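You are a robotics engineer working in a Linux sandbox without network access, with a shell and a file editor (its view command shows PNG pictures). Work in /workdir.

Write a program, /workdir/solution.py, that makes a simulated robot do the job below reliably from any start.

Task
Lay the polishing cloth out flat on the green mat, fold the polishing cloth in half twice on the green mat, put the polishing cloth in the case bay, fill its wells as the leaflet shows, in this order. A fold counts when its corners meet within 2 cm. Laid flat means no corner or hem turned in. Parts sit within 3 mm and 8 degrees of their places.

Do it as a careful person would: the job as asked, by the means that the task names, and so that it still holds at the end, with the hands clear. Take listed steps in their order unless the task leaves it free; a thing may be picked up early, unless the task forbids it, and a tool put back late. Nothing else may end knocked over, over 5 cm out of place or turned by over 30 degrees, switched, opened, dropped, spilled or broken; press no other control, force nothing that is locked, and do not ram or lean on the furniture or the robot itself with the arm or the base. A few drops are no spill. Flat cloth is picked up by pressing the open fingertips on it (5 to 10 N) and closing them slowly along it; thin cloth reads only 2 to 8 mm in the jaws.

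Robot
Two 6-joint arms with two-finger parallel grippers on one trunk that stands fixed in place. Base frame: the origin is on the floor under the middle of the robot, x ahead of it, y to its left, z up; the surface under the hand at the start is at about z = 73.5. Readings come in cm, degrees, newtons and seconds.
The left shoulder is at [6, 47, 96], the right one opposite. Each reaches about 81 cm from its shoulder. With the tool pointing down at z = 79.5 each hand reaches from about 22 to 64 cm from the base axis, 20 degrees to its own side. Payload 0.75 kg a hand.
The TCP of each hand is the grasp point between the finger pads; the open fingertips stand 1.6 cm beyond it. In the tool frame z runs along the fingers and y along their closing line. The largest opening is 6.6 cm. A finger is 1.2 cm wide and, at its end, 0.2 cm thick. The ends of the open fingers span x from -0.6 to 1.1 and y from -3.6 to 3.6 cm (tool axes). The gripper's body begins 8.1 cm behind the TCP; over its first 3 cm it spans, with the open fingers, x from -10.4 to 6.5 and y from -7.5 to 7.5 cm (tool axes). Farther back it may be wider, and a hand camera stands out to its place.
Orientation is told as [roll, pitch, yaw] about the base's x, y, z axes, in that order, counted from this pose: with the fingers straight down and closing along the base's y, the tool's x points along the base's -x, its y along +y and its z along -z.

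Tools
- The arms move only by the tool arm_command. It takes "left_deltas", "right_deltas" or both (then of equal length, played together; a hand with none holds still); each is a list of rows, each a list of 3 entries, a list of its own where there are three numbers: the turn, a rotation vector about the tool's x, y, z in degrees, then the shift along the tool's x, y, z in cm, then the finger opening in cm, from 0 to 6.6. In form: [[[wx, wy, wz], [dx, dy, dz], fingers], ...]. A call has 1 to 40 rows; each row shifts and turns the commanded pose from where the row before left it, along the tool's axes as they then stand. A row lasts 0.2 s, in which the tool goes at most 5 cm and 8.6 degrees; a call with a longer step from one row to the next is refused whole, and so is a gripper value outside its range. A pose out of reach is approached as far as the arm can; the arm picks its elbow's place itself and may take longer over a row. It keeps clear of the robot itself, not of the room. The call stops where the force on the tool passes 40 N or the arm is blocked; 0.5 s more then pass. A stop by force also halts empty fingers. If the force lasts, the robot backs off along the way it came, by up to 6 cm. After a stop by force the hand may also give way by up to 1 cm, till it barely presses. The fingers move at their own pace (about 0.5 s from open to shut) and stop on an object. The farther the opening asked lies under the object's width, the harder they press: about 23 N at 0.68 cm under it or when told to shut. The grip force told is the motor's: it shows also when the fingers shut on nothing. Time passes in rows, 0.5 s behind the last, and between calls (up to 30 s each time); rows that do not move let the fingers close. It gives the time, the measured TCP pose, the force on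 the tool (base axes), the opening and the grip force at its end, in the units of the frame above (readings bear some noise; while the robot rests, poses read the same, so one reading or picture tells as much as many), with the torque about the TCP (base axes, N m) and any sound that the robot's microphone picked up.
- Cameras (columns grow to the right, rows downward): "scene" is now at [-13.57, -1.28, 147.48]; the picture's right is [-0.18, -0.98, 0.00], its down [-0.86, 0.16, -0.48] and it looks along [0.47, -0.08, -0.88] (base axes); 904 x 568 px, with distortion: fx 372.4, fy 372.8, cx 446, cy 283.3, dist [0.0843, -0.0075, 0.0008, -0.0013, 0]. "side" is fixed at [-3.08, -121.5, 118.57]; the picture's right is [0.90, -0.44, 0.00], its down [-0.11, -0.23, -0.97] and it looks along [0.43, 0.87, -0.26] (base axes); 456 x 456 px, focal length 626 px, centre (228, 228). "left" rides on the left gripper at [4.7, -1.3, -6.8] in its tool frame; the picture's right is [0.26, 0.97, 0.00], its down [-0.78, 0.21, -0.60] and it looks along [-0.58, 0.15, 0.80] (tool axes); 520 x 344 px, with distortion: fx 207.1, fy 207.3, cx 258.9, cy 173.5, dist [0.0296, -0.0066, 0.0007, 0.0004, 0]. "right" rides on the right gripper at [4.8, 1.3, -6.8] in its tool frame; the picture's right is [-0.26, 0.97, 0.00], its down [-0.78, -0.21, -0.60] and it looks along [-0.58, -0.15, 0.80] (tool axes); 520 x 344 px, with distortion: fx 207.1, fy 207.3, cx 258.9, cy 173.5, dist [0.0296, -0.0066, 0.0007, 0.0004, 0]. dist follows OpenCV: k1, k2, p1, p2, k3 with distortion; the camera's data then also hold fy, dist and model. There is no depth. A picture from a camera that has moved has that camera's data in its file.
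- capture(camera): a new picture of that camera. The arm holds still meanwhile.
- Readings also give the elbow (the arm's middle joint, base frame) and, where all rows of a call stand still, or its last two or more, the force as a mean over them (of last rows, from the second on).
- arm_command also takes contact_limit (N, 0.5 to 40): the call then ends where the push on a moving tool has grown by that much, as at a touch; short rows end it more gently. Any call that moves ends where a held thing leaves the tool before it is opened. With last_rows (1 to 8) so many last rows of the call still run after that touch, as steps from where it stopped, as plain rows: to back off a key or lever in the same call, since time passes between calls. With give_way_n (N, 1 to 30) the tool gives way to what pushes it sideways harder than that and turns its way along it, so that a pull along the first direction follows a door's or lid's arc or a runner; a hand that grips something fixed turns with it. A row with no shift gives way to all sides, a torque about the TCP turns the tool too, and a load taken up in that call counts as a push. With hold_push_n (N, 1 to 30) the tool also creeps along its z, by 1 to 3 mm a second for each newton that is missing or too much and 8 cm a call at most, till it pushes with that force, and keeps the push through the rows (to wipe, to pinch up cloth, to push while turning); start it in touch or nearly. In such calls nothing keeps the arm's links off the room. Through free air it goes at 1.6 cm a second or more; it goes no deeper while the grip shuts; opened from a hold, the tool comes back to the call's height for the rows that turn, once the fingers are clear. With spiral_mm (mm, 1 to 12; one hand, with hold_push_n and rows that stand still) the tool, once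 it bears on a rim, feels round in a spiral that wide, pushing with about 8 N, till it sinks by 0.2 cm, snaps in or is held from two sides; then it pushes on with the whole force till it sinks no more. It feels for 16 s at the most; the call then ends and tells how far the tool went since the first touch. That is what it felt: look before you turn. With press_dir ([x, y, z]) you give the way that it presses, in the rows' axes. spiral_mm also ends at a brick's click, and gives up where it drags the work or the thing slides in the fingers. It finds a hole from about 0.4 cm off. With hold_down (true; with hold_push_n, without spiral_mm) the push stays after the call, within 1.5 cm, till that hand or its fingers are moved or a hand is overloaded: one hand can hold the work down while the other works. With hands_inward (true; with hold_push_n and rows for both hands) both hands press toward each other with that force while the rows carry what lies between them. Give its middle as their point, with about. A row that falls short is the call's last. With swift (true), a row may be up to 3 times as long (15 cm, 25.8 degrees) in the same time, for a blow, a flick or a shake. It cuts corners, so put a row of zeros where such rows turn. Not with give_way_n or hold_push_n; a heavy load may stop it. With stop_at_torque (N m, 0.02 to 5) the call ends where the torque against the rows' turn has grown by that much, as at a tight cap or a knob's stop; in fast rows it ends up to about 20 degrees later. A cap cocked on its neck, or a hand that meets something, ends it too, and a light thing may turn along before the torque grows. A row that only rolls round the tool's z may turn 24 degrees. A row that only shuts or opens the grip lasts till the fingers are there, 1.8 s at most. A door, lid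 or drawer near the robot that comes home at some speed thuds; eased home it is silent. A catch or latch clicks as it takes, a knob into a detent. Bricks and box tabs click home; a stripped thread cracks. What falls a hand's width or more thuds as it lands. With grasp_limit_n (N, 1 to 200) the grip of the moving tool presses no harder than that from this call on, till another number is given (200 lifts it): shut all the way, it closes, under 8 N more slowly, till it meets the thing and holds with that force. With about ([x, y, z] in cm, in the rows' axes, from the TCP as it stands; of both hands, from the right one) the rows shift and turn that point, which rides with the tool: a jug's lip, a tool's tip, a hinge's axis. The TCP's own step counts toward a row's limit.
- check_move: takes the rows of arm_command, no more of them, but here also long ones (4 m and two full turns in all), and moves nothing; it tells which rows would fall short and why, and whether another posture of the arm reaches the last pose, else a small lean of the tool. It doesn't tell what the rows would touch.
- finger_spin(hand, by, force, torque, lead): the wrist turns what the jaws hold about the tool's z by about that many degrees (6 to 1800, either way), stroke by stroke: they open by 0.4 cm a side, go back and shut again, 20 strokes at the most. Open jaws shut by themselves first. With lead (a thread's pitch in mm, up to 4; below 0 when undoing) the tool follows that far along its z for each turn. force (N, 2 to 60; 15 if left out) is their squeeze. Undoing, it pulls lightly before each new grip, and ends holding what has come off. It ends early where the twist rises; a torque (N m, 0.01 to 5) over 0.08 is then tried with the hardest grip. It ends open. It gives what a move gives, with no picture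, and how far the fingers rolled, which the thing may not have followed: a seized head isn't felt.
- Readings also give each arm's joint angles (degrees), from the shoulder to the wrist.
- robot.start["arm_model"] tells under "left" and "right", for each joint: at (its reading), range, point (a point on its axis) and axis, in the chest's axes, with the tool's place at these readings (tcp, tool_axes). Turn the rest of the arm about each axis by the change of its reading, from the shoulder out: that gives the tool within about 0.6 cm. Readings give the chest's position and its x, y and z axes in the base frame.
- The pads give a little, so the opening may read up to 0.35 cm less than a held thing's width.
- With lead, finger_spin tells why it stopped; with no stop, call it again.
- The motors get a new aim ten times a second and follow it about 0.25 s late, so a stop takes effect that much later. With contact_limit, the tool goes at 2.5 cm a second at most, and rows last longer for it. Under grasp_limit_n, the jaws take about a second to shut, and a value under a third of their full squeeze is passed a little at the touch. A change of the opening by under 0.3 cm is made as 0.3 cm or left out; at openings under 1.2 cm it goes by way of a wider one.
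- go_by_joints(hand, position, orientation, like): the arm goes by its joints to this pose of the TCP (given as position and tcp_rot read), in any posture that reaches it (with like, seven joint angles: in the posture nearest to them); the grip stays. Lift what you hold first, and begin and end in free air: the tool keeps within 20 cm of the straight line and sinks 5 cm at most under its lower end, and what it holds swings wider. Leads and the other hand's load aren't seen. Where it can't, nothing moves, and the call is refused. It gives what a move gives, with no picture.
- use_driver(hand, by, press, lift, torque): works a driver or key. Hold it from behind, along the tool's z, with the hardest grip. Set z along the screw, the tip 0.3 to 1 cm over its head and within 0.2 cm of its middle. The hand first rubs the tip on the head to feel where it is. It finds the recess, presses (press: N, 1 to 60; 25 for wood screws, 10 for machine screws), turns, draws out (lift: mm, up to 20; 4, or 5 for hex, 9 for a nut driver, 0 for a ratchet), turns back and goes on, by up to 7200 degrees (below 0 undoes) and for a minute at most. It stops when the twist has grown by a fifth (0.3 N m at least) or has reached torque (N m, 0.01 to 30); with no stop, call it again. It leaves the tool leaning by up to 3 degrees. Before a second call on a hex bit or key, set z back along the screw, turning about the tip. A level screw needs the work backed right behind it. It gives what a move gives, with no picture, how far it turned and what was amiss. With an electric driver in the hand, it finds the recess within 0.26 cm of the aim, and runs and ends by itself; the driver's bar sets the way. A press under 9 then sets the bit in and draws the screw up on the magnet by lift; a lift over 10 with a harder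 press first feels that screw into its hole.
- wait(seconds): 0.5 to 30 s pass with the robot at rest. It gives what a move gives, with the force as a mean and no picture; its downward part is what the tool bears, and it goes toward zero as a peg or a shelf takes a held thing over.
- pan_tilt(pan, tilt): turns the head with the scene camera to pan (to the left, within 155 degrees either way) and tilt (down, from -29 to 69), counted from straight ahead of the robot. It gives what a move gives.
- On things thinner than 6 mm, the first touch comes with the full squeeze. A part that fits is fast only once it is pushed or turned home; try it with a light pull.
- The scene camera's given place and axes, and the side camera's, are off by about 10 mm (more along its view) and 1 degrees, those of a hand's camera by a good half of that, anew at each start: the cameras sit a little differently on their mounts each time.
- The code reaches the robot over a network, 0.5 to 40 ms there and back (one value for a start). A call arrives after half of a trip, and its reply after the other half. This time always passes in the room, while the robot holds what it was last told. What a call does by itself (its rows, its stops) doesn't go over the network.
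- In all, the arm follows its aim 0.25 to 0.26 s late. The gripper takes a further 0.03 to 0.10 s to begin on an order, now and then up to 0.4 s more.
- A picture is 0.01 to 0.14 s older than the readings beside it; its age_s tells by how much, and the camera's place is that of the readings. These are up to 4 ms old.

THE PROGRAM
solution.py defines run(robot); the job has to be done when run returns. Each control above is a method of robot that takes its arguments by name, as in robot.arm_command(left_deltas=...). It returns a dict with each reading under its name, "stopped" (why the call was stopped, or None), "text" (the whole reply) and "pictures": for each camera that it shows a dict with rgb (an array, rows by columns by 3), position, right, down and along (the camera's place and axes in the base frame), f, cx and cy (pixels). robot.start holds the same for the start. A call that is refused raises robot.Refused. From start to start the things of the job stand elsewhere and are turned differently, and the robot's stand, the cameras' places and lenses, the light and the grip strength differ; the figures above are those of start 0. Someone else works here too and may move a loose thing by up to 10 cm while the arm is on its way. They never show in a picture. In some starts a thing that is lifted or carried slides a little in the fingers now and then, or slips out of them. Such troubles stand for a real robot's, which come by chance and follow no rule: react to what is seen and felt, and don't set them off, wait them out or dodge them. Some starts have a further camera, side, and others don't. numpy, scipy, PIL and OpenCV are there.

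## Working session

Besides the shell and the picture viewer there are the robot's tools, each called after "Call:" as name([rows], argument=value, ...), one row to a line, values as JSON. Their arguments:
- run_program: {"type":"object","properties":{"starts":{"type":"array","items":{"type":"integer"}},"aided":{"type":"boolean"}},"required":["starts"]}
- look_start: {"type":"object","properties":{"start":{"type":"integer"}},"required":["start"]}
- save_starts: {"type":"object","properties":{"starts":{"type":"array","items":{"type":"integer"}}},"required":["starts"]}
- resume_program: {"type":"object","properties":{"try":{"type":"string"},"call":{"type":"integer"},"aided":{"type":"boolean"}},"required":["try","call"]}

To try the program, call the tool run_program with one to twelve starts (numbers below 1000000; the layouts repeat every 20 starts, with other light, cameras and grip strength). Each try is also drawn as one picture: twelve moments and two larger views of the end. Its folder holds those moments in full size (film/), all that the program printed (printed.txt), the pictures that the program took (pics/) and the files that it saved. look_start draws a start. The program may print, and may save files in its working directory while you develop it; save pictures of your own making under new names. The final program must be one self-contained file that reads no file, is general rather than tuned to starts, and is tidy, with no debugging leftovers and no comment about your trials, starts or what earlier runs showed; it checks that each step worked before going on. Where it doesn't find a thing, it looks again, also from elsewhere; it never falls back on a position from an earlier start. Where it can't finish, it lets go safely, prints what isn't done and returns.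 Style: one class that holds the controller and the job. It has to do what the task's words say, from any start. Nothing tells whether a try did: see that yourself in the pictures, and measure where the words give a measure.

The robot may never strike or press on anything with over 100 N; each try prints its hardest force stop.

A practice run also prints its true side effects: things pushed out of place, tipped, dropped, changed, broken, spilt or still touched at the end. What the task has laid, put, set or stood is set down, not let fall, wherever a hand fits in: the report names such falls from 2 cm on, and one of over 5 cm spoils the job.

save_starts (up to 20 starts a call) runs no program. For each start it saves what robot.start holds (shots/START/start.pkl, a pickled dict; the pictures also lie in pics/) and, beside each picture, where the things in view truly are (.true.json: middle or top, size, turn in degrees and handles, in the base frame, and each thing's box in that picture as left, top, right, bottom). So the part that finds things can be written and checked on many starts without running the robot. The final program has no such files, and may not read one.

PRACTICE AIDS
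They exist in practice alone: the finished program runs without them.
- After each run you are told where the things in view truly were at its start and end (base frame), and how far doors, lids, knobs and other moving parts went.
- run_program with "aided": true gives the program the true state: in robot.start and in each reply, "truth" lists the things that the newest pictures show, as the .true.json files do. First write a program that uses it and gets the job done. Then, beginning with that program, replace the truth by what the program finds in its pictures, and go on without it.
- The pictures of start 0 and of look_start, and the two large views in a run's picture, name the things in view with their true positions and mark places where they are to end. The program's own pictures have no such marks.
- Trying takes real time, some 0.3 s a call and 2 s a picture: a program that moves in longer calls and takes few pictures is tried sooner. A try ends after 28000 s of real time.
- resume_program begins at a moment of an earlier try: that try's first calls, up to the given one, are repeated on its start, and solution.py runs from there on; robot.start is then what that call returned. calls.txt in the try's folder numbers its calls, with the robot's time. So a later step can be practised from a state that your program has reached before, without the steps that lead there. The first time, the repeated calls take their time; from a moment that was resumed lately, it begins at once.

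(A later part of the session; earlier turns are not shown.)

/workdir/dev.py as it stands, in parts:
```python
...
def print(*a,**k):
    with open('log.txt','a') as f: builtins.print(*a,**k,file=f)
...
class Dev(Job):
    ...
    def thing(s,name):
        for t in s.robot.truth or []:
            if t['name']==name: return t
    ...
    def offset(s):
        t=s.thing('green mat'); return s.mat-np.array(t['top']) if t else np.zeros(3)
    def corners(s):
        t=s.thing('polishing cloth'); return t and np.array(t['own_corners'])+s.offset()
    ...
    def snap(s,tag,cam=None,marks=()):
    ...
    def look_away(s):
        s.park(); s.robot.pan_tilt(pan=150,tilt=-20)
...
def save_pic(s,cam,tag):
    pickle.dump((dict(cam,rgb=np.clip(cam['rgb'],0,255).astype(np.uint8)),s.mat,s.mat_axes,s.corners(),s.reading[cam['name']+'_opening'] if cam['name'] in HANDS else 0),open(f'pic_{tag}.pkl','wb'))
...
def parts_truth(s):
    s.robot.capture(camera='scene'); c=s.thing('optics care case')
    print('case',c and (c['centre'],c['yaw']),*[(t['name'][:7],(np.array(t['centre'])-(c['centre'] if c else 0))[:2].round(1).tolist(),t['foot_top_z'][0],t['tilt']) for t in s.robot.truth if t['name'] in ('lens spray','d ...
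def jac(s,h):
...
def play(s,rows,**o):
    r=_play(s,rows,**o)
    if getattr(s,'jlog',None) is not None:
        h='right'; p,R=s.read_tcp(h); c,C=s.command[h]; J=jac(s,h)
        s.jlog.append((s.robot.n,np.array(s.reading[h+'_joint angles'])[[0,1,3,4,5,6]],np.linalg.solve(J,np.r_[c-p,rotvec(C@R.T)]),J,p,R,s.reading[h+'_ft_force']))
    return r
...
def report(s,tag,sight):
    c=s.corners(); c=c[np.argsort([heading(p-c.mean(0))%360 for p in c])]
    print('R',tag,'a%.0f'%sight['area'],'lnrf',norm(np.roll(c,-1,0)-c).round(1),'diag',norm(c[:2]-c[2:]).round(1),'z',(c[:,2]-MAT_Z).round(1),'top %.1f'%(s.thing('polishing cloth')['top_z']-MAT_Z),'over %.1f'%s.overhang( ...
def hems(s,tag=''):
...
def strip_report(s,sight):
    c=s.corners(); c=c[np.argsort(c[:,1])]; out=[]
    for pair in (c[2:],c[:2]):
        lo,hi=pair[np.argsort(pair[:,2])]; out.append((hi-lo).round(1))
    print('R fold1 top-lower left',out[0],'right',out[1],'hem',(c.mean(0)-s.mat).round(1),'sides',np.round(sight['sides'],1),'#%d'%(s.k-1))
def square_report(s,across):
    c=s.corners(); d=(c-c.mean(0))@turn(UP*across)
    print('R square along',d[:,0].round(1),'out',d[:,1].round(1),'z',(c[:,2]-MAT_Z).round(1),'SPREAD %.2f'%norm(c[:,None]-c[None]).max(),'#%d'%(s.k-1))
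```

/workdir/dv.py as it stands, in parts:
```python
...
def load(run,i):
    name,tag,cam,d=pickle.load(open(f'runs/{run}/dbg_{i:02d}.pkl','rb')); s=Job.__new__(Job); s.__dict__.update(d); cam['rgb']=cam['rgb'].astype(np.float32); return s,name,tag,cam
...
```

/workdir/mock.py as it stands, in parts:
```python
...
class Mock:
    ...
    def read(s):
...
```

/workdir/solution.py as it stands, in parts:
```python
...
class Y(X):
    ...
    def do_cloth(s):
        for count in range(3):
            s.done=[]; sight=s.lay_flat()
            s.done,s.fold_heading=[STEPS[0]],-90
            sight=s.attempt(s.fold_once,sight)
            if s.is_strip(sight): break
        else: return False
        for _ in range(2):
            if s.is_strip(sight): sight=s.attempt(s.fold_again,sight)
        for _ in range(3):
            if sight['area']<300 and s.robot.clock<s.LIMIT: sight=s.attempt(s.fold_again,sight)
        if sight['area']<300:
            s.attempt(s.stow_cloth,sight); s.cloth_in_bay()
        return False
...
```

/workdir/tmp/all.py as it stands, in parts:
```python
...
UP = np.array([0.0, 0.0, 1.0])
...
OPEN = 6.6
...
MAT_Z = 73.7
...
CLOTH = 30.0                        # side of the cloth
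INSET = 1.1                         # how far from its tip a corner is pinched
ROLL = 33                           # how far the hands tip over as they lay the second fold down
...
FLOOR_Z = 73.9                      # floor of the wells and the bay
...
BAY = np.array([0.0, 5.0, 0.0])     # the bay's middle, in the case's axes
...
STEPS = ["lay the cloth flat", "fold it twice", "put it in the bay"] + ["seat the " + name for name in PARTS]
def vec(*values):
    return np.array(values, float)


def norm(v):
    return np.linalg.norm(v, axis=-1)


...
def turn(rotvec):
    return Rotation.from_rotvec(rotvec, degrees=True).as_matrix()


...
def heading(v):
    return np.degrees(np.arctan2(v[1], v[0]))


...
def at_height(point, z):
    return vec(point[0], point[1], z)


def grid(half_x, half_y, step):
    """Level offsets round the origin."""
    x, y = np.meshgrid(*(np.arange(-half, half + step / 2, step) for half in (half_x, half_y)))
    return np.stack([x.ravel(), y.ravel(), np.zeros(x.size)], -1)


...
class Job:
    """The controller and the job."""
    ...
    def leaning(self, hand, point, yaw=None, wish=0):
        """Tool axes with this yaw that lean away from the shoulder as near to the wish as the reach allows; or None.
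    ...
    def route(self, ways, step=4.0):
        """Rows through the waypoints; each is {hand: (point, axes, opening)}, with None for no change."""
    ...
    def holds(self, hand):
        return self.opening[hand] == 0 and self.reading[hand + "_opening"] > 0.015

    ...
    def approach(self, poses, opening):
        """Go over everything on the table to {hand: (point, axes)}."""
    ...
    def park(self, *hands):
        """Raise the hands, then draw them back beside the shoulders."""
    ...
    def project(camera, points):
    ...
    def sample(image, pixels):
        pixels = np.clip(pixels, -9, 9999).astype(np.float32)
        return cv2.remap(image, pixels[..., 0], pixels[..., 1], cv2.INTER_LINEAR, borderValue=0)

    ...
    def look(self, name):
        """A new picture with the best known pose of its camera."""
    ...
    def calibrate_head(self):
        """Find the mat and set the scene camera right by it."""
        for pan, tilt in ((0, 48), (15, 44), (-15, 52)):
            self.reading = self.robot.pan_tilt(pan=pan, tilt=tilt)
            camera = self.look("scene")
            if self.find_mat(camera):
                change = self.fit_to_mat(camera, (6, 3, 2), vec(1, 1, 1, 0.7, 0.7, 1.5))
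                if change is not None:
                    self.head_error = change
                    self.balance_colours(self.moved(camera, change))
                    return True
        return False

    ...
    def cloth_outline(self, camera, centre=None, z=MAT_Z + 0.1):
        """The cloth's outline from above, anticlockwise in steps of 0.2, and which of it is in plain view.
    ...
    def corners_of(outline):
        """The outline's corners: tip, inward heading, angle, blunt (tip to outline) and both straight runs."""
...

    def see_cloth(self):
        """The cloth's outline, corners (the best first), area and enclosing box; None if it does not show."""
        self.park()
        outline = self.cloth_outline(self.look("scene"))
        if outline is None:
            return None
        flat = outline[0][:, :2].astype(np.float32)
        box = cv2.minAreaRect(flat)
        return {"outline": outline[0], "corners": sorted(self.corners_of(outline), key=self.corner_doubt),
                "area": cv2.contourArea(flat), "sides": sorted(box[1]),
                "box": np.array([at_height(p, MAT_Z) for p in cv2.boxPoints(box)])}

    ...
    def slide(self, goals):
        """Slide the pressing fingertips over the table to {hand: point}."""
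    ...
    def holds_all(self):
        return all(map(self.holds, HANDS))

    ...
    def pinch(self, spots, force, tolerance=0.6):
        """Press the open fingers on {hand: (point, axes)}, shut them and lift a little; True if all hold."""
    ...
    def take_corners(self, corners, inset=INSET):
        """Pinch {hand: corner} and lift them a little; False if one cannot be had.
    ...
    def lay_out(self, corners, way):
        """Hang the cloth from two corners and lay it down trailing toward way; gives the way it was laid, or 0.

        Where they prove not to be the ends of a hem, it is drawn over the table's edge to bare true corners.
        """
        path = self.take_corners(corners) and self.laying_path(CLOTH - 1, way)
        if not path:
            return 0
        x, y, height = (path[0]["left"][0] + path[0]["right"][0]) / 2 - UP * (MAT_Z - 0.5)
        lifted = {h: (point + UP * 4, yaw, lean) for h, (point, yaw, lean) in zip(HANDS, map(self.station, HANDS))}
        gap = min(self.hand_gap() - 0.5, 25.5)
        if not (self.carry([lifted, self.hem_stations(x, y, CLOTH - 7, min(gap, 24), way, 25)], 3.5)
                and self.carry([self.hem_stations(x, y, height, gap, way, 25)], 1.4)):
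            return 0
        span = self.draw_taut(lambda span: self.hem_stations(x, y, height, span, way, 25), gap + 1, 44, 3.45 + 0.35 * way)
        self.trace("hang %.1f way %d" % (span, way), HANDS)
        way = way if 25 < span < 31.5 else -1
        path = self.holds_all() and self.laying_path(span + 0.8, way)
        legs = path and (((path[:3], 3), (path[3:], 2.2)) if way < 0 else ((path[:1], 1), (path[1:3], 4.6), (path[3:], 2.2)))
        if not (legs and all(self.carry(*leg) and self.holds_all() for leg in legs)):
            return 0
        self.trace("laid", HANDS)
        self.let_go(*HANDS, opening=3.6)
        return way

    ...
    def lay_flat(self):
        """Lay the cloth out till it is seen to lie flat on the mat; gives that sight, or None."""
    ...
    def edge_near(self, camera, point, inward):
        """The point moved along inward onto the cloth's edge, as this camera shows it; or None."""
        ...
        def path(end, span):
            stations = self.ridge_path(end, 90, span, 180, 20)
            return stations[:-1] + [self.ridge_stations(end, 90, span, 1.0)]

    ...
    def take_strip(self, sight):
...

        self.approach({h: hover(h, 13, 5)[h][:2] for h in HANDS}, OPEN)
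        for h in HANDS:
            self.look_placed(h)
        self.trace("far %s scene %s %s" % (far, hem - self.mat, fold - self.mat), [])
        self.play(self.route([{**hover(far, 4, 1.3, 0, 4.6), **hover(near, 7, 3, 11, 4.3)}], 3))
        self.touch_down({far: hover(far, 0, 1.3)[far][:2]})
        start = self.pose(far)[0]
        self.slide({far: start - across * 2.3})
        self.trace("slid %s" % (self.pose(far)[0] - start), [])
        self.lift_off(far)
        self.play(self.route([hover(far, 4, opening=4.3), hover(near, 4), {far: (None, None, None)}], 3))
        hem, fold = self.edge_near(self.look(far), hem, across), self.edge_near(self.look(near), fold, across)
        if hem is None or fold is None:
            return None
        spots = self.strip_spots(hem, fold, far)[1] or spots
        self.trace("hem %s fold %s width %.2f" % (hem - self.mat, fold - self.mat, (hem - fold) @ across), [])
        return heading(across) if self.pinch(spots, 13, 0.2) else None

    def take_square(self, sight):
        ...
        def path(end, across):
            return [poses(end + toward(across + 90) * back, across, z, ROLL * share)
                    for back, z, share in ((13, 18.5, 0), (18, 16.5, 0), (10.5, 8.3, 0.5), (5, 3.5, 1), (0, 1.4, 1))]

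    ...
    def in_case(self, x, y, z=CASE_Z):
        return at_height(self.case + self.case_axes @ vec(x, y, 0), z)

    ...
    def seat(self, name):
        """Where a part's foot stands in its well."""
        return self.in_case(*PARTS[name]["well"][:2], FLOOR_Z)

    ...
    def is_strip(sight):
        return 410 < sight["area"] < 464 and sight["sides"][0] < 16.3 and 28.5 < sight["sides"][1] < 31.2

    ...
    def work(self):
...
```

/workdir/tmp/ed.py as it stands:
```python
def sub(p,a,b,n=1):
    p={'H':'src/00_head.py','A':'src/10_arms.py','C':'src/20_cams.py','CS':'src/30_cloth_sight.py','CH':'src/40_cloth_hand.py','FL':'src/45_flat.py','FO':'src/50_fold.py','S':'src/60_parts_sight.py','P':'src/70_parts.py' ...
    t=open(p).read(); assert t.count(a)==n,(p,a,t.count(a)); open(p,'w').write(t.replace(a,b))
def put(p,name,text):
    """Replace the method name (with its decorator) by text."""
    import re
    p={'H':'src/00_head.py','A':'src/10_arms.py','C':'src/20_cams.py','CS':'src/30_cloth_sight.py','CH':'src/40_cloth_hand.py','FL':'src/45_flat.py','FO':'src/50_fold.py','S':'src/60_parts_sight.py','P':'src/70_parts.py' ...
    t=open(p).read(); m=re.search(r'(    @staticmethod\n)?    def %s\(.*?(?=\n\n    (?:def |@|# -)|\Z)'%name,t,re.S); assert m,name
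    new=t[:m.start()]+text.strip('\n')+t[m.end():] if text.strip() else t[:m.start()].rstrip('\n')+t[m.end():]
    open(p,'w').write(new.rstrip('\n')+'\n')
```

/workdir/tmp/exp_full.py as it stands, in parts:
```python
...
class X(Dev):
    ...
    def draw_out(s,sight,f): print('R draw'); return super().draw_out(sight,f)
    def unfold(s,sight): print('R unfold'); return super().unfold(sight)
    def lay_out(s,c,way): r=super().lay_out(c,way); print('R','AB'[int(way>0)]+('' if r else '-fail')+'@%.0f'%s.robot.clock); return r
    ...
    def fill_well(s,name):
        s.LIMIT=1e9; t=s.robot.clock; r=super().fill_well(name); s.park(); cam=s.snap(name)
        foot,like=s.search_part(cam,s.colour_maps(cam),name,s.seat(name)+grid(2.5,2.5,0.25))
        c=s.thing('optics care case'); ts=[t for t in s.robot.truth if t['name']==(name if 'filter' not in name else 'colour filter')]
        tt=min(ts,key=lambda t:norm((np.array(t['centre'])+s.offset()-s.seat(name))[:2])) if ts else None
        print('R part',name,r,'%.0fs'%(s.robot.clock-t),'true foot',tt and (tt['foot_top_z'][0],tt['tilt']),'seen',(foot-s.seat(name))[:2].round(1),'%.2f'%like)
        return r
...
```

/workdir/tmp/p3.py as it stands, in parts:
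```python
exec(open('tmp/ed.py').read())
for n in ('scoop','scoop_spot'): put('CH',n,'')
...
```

View /workdir/tmp/m.png

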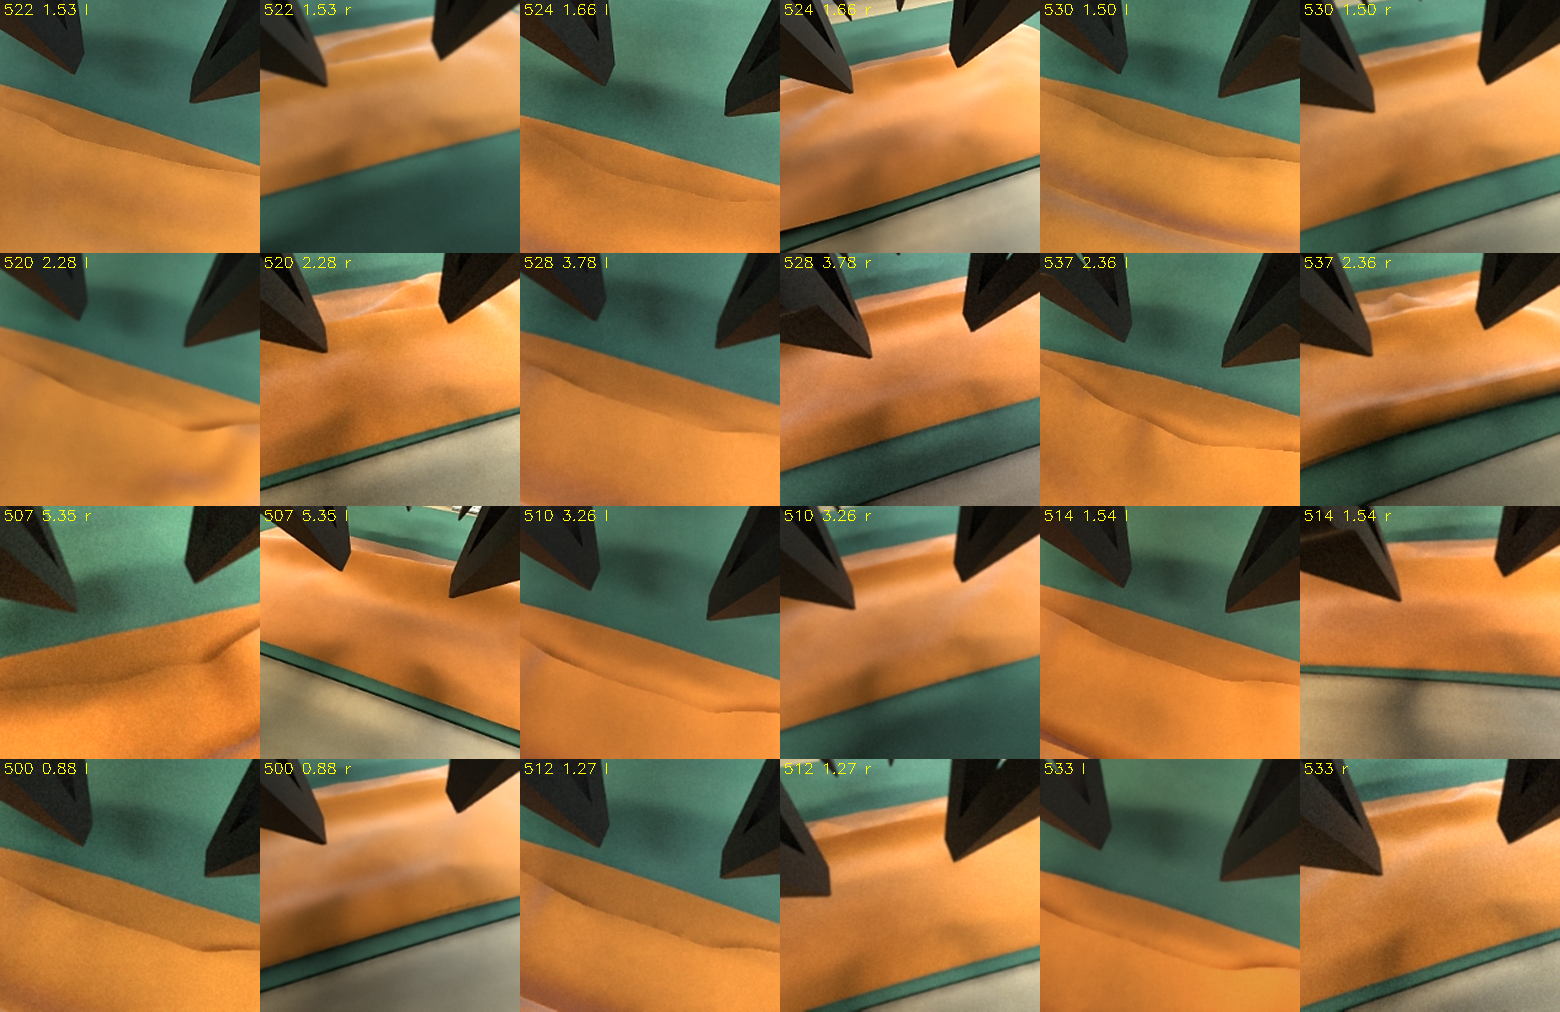

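```bash
cd /workdir; cp -r src src_103; cat > tmp/t10.py <<'E'
# shading and outline features of squares against the true spread
import sys,glob,pickle; sys.path.insert(0,'/workdir')
from dev import *
import builtins; P=builtins.print
def feats(j,cam,o):
    flat=o[:,:2].astype(np.float32); (cx,cy),size,ang=cv2.minAreaRect(flat); res=0.2
    g=np.arange(-6,6.01,res); X=np.stack([*np.meshgrid(g,g),np.zeros((len(g),)*2)],-1)@turn(UP*ang).T+vec(cx,cy,MAT_Z+0.6)
    rgb=j.sample(cam['rgb'],j.project(cam,X)); L=np.log(rgb[...,0]+rgb[...,1]*.5+5)
    d=cv2.GaussianBlur(L,(0,0),2)-cv2.GaussianBlur(L,(0,0),10)
    return cv2.contourArea(flat),min(size),max(size),100*d.std(),100*np.percentile(abs(d),98)
rows=[]
for r in sys.argv[1:]:
  for f in sorted(glob.glob(f'runs/{r}*/snap_*.pkl')):
    tag,cam,mat,ax,c,t=pickle.load(open(f,'rb'))
    if tag!='see' or c is None or cam['name']!='scene': continue
    sp=norm(c[:,None]-c[None]).max()
    if sp>11 or abs(c.mean(0)-mat)[1]>20: continue
    cam['rgb']=cam['rgb'].astype(np.float32); j=Job.__new__(Job); j.mat,j.mat_axes=mat,ax; o=j.cloth_outline(cam)
    if o is None: continue
    F=feats(j,cam,o[0])
    if 205<F[0]<250 and F[2]<17: rows.append((sp,f[5:-4].replace('_start','_').replace('/snap_','#'),F,t['top_z']-MAT_Z))
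for sp,f,F,top in sorted(rows): P('%.2f %s a%.0f %.1f %.1f std %.2f p98 %.1f'%(sp,f,*F),'top %.1f'%top)
E
python3 tmp/t10.py 09 10; rm -f log.txt
```

```text
0.88 102_500#06 a228 15.4 15.5 std 1.59 p98 5.5 top 2.3
1.10 093_406#06 a226 15.9 15.9 std 3.62 p98 10.7 top 2.9
1.14 103_522#06 a231 15.3 15.6 std 1.14 p98 2.8 top 1.7
1.16 099_427#01 a224 15.4 15.6 std 1.43 p98 4.3 top 2.2
1.24 102_503#06 a215 15.1 15.2 std 2.28 p98 5.1 top 2.5
1.27 102_512#05 a239 15.8 15.9 std 1.20 p98 3.1 top 1.8
1.27 102_512#06 a239 15.8 15.9 std 1.20 p98 3.2 top 1.8
1.27 102_512#08 a239 15.9 15.9 std 1.20 p98 3.2 top 1.8
1.27 102_512#10 a239 15.9 15.9 std 1.18 p98 3.1 top 1.8
1.39 093_430#10 a234 15.4 16.0 std 1.06 p98 2.8 top 1.9
1.50 103_530#05 a233 15.8 15.9 std 1.60 p98 4.6 top 2.6
1.50 092_240#07 a225 15.1 15.8 std 1.57 p98 4.2 top 2.4
1.53 103_522#05 a230 15.5 15.8 std 1.45 p98 3.2 top 1.9
1.54 102_514#07 a224 15.2 15.6 std 1.40 p98 3.8 top 1.8
1.57 093_438#12 a229 15.4 16.5 std 1.24 p98 3.2 top 2.3
1.66 103_524#05 a225 15.4 15.5 std 1.29 p98 3.2 top 2.1
1.66 103_524#06 a225 15.5 15.5 std 1.27 p98 3.2 top 2.1
1.66 103_524#07 a225 15.4 15.5 std 1.26 p98 3.2 top 2.1
1.66 103_524#08 a225 15.5 15.5 std 1.27 p98 3.2 top 2.1
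1.74 095_449#08 a233 15.4 15.7 std 1.07 p98 3.4 top 2.2
1.97 095_442#05 a233 15.6 15.8 std 1.16 p98 2.8 top 1.9
1.98 093_404#16 a233 15.4 16.2 std 1.64 p98 4.9 top 2.0
2.01 093_402#05 a229 15.3 15.8 std 1.55 p98 3.8 top 2.2
2.22 091_391#07 a226 15.6 15.9 std 1.32 p98 3.9 top 2.2
2.27 103_530#06 a232 15.5 15.7 std 2.38 p98 6.8 top 2.3
2.28 103_520#05 a234 15.2 16.3 std 4.03 p98 13.0 top 2.6
2.33 103_537#08 a225 15.1 15.6 std 2.24 p98 5.6 top 2.6
2.34 103_520#06 a226 15.2 16.3 std 3.58 p98 10.6 top 2.6
2.36 103_537#07 a220 15.1 15.4 std 2.52 p98 6.1 top 2.9
2.41 096_488#06 a218 15.1 15.5 std 1.70 p98 4.9 top 2.7
2.93 093_408#06 a232 15.5 16.4 std 3.42 p98 11.4 top 3.0
3.57 103_520#07 a236 15.9 16.5 std 2.88 p98 7.2 top 2.3
3.67 096_467#09 a219 15.5 15.7 std 3.02 p98 6.7 top 2.9
3.68 103_520#08 a232 16.0 16.7 std 3.53 p98 9.6 top 2.4
3.68 096_499#05 a220 15.3 16.3 std 1.81 p98 4.8 top 2.7
3.76 103_528#06 a237 16.0 16.8 std 5.84 p98 16.6 top 3.0
3.78 103_528#05 a238 16.4 16.4 std 2.65 p98 6.3 top 3.2
3.80 101_427#01 a212 15.0 15.5 std 2.26 p98 6.1 top 3.1
4.08 103_537#09 a234 15.6 16.4 std 2.45 p98 6.4 top 2.5
4.12 096_480#05 a230 15.6 16.4 std 1.96 p98 5.1 top 2.3
4.12 097_480#00 a230 15.6 16.4 std 2.02 p98 5.6 top 2.3
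4.26 103_522#08 a234 16.0 16.3 std 1.89 p98 5.7 top 2.5
4.30 103_522#07 a235 15.7 16.4 std 2.68 p98 7.9 top 2.4
4.32 096_488#11 a229 15.8 16.9 std 4.65 p98 12.3 top 2.5
4.35 103_537#10 a239 15.8 16.6 std 2.20 p98 5.1 top 2.5
4.49 096_482#09 a233 15.2 16.4 std 1.59 p98 4.0 top 2.1
4.50 096_496#10 a217 15.1 16.3 std 2.20 p98 4.3 top 2.5
4.89 095_449#09 a217 14.3 16.9 std 9.78 p98 27.4 top 4.4
5.05 103_526#06 a229 15.9 16.2 std 2.31 p98 6.2 top 3.0
5.35 102_507#05 a206 14.9 15.2 std 3.53 p98 10.0 top 3.1
5.74 093_400#06 a215 15.2 15.9 std 1.92 p98 4.9 top 2.5
```

```bash
cd /workdir; cat > tmp/e1.py <<'E'
exec(open('tmp/ed.py').read())
sub('FL','path = self.take_corners(corners) and','path = self.take_corners(corners, TIP_INSET) and')
sub('H','INSET = 1.1                         # how far from its tip a corner is pinched','INSET, TIP_INSET = 1.1, 0.65        # how far from its tip a corner is pinched: to drag, and to hang a hem flat')
sub('FO','''        self.slide({far: start - across * 2.3})''','''        self.slide({far: start - across * 1.5})''')
sub('FO','''        return heading(across) if self.pinch(spots, 13, 0.2) else None
''','''        if not self.pinch(spots, 13, 0.2):
            again = {h: spot for h, spot in spots.items() if not self.holds(h)}
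            self.play(self.route([{h: (point + UP * 4, axes, 4.3) for h, (point, axes) in again.items()}] * 3, 3))
            hem = self.edge_near(self.look(far), hem, across) if far in again else None
            if hem is not None:
                again[far] = (at_height(hem - across * 0.25, spots[far][0][2]), spots[far][1])
            if not self.pinch(again, 15, 0.2):
                return None
        return heading(across) if self.holds_all() else None
''')
sub('CS','''        return {"outline": outline[0], "corners": sorted(self.corners_of(outline), key=self.corner_doubt),
                "area": cv2.contourArea(flat), "sides": sorted(box[1]),''','''        return {"outline": outline[0], "corners": sorted(self.corners_of(outline), key=self.corner_doubt),
                "area": cv2.contourArea(flat), "sides": sorted(box[1]), "waves": self.waviness(camera, box),''')
sub('CS','''        outline = self.cloth_outline(self.look("scene"))
        if outline is None:
            return None
        flat =''','''        camera = self.look("scene")
        outline = self.cloth_outline(camera)
        if outline is None:
            return None
        flat =''')
sub('CS','''    def see_cloth(self):''','''    def waviness(self, camera, box):
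        """How unevenly the cloth is shaded round the middle of its enclosing box, in percent."""
        points = at_height(box[0], MAT_Z + 0.6) + grid(6, 6, 0.2).reshape(61, 61, 3) @ turn(UP * box[2]).T
        light = np.log(self.sample(camera["rgb"], self.project(camera, points)) @ vec(1, 0.5, 0) + 5)
        return 100 * (cv2.GaussianBlur(light, (0, 0), 2) - cv2.GaussianBlur(light, (0, 0), 10)).std()

    def see_cloth(self):''')
E
python3 tmp/e1.py
cat > tmp/exp_c.py <<'E'
import sys; sys.path.insert(0,'/workdir')
from dev import *
from dev import print
import traceback
class X(Dev):
    LIMIT=300
    across=0
    def see_cloth(s):
        if s.robot.clock>s.LIMIT and len(s.done)<1: raise RuntimeError('time')
        s.sight=super().see_cloth(); return s.sight
    def is_flat(s,sight,lenience=0):
        r=super().is_flat(sight,lenience)
        if r: report(s,'flat %s'%r,sight)
        return r
    def trace(s,tag,hands):
        super().trace(tag,hands)
        if tag.startswith('hang '): s.span=tag.split()[1]
    def draw_out(s,sight): print('R draw'); return super().draw_out(sight)
    def unfold(s,sight): print('R unfold'); return super().unfold(sight)
    def lay_out(s,c,way): s.span='-'; r=super().lay_out(c,way); print('R',('AB'[int(r>0)] if r else 'AB'[int(way>0)]+'-fail')+'@%.0f%s/%s'%(s.robot.clock,'(b)' if r and r!=way else '',s.span)); return r
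    def pull_corners(s,sight): print('R pull'); return super().pull_corners(sight)
    def attempt(s,step,sight):
        res=[]; r=super().attempt(lambda x:res.append(step(x)),sight); n=step.__name__
        print('R',n,res[0],r and 'a%.0f %s w%.1f'%(r['area'],np.round(r['sides'],1),r['waves']),'t=%.0f'%s.robot.clock)
        if s.corners() is None: return r
        if n=='fold_once' and r: strip_report(s,r)
        if n=='fold_again' and res[0]: square_report(s,s.across)
        return r
    def cloth_in_bay(s):
        r=super().cloth_in_bay(); s.snap('bay'); s.bay(r); return r
    def bay(s,r):
        c=s.corners(); b=s.in_case(*BAY[:2])
        if c is not None: print('R bay',r,((c-b)@s.case_axes)[:,:2].mean(0).round(1),'z',(c[:,2]-FLOOR_Z).round(1),'SPREAD %.2f'%norm(c[:,None]-c[None]).max())
    def fill_well(s,name):
        s.LIMIT=1e9; t=s.robot.clock; r=super().fill_well(name); s.park(); cam=s.snap(name)
        c=s.thing('optics care case'); ts=[t for t in s.robot.truth if t['name']==(name if 'filter' not in name else 'colour filter')]
        tt=min(ts,key=lambda t:norm((np.array(t['centre'])+s.offset()-s.seat(name))[:2])) if ts else None
        print('R part',name,r,'%.0fs'%(s.robot.clock-t),'true foot',tt and (tt['foot_top_z'][0],tt['tilt']))
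        return r
class Y(X):
    def do_cloth(s):
        s.done=[]; sight=s.lay_flat()
        s.done,s.fold_heading=[STEPS[0]],-90
        sight=s.attempt(s.fold_once,sight)
        if s.is_strip(sight): sight=s.attempt(s.fold_again,sight)
        if sight['area']<300:
            s.attempt(s.stow_cloth,sight); s.cloth_in_bay()
            p=s.in_case(0,2,FLOOR_Z+16); s.approach({'right':(p,s.leaning('right',p,60))},OPEN); save_pic(s,s.look('right'),'bay')
        return False
def run(robot):
    s=Dev(robot); s.__class__=Y
    try: s.work()
    except Exception: print(traceback.format_exc())
    finally: s.held=None; s.look_away()
E
cp tmp/exp_c.py solution.py; START=120 timeout 500 python3 mock.py 102_start500 0,1,2,3,4,5,6,6,6 >/dev/null 2>&1; grep -E "^R|Error|Trace" tmp/mock/log.txt | cut -c1-150 | tail -12
```

```text
R draw
R A@51/27.1
R pull
R pull
R flat True a856 lnrf [29.4 29.1 29.3 29.5] diag [40.7 42.2] z [0.1 0.1 0.3 0.5] top 0.6 over -1.4 #4
R fold_once True a441 [15.  30.1] w0.5 t=139
R fold1 top-lower left [0.1 0.2 0.2] right [ 0.3 -0.6  0.7] hem [-3.4  0.1  0.3] sides [15.  30.1] #5
R fold_again True a228 [15.4 15.5] w1.6 t=176
R square along [ 0.2 -0.4  0.1  0.1] out [ 0.5 -0.1 -0.2 -0.2] z [0.5 0.3 0.1 0.7] SPREAD 0.88 #6
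R stow_cloth True a228 [15.4 15.5] w1.6 t=198
R bay False [-7.7 41.6] z [ 0.3  0.1 -0.1  0.5] SPREAD 0.88
```

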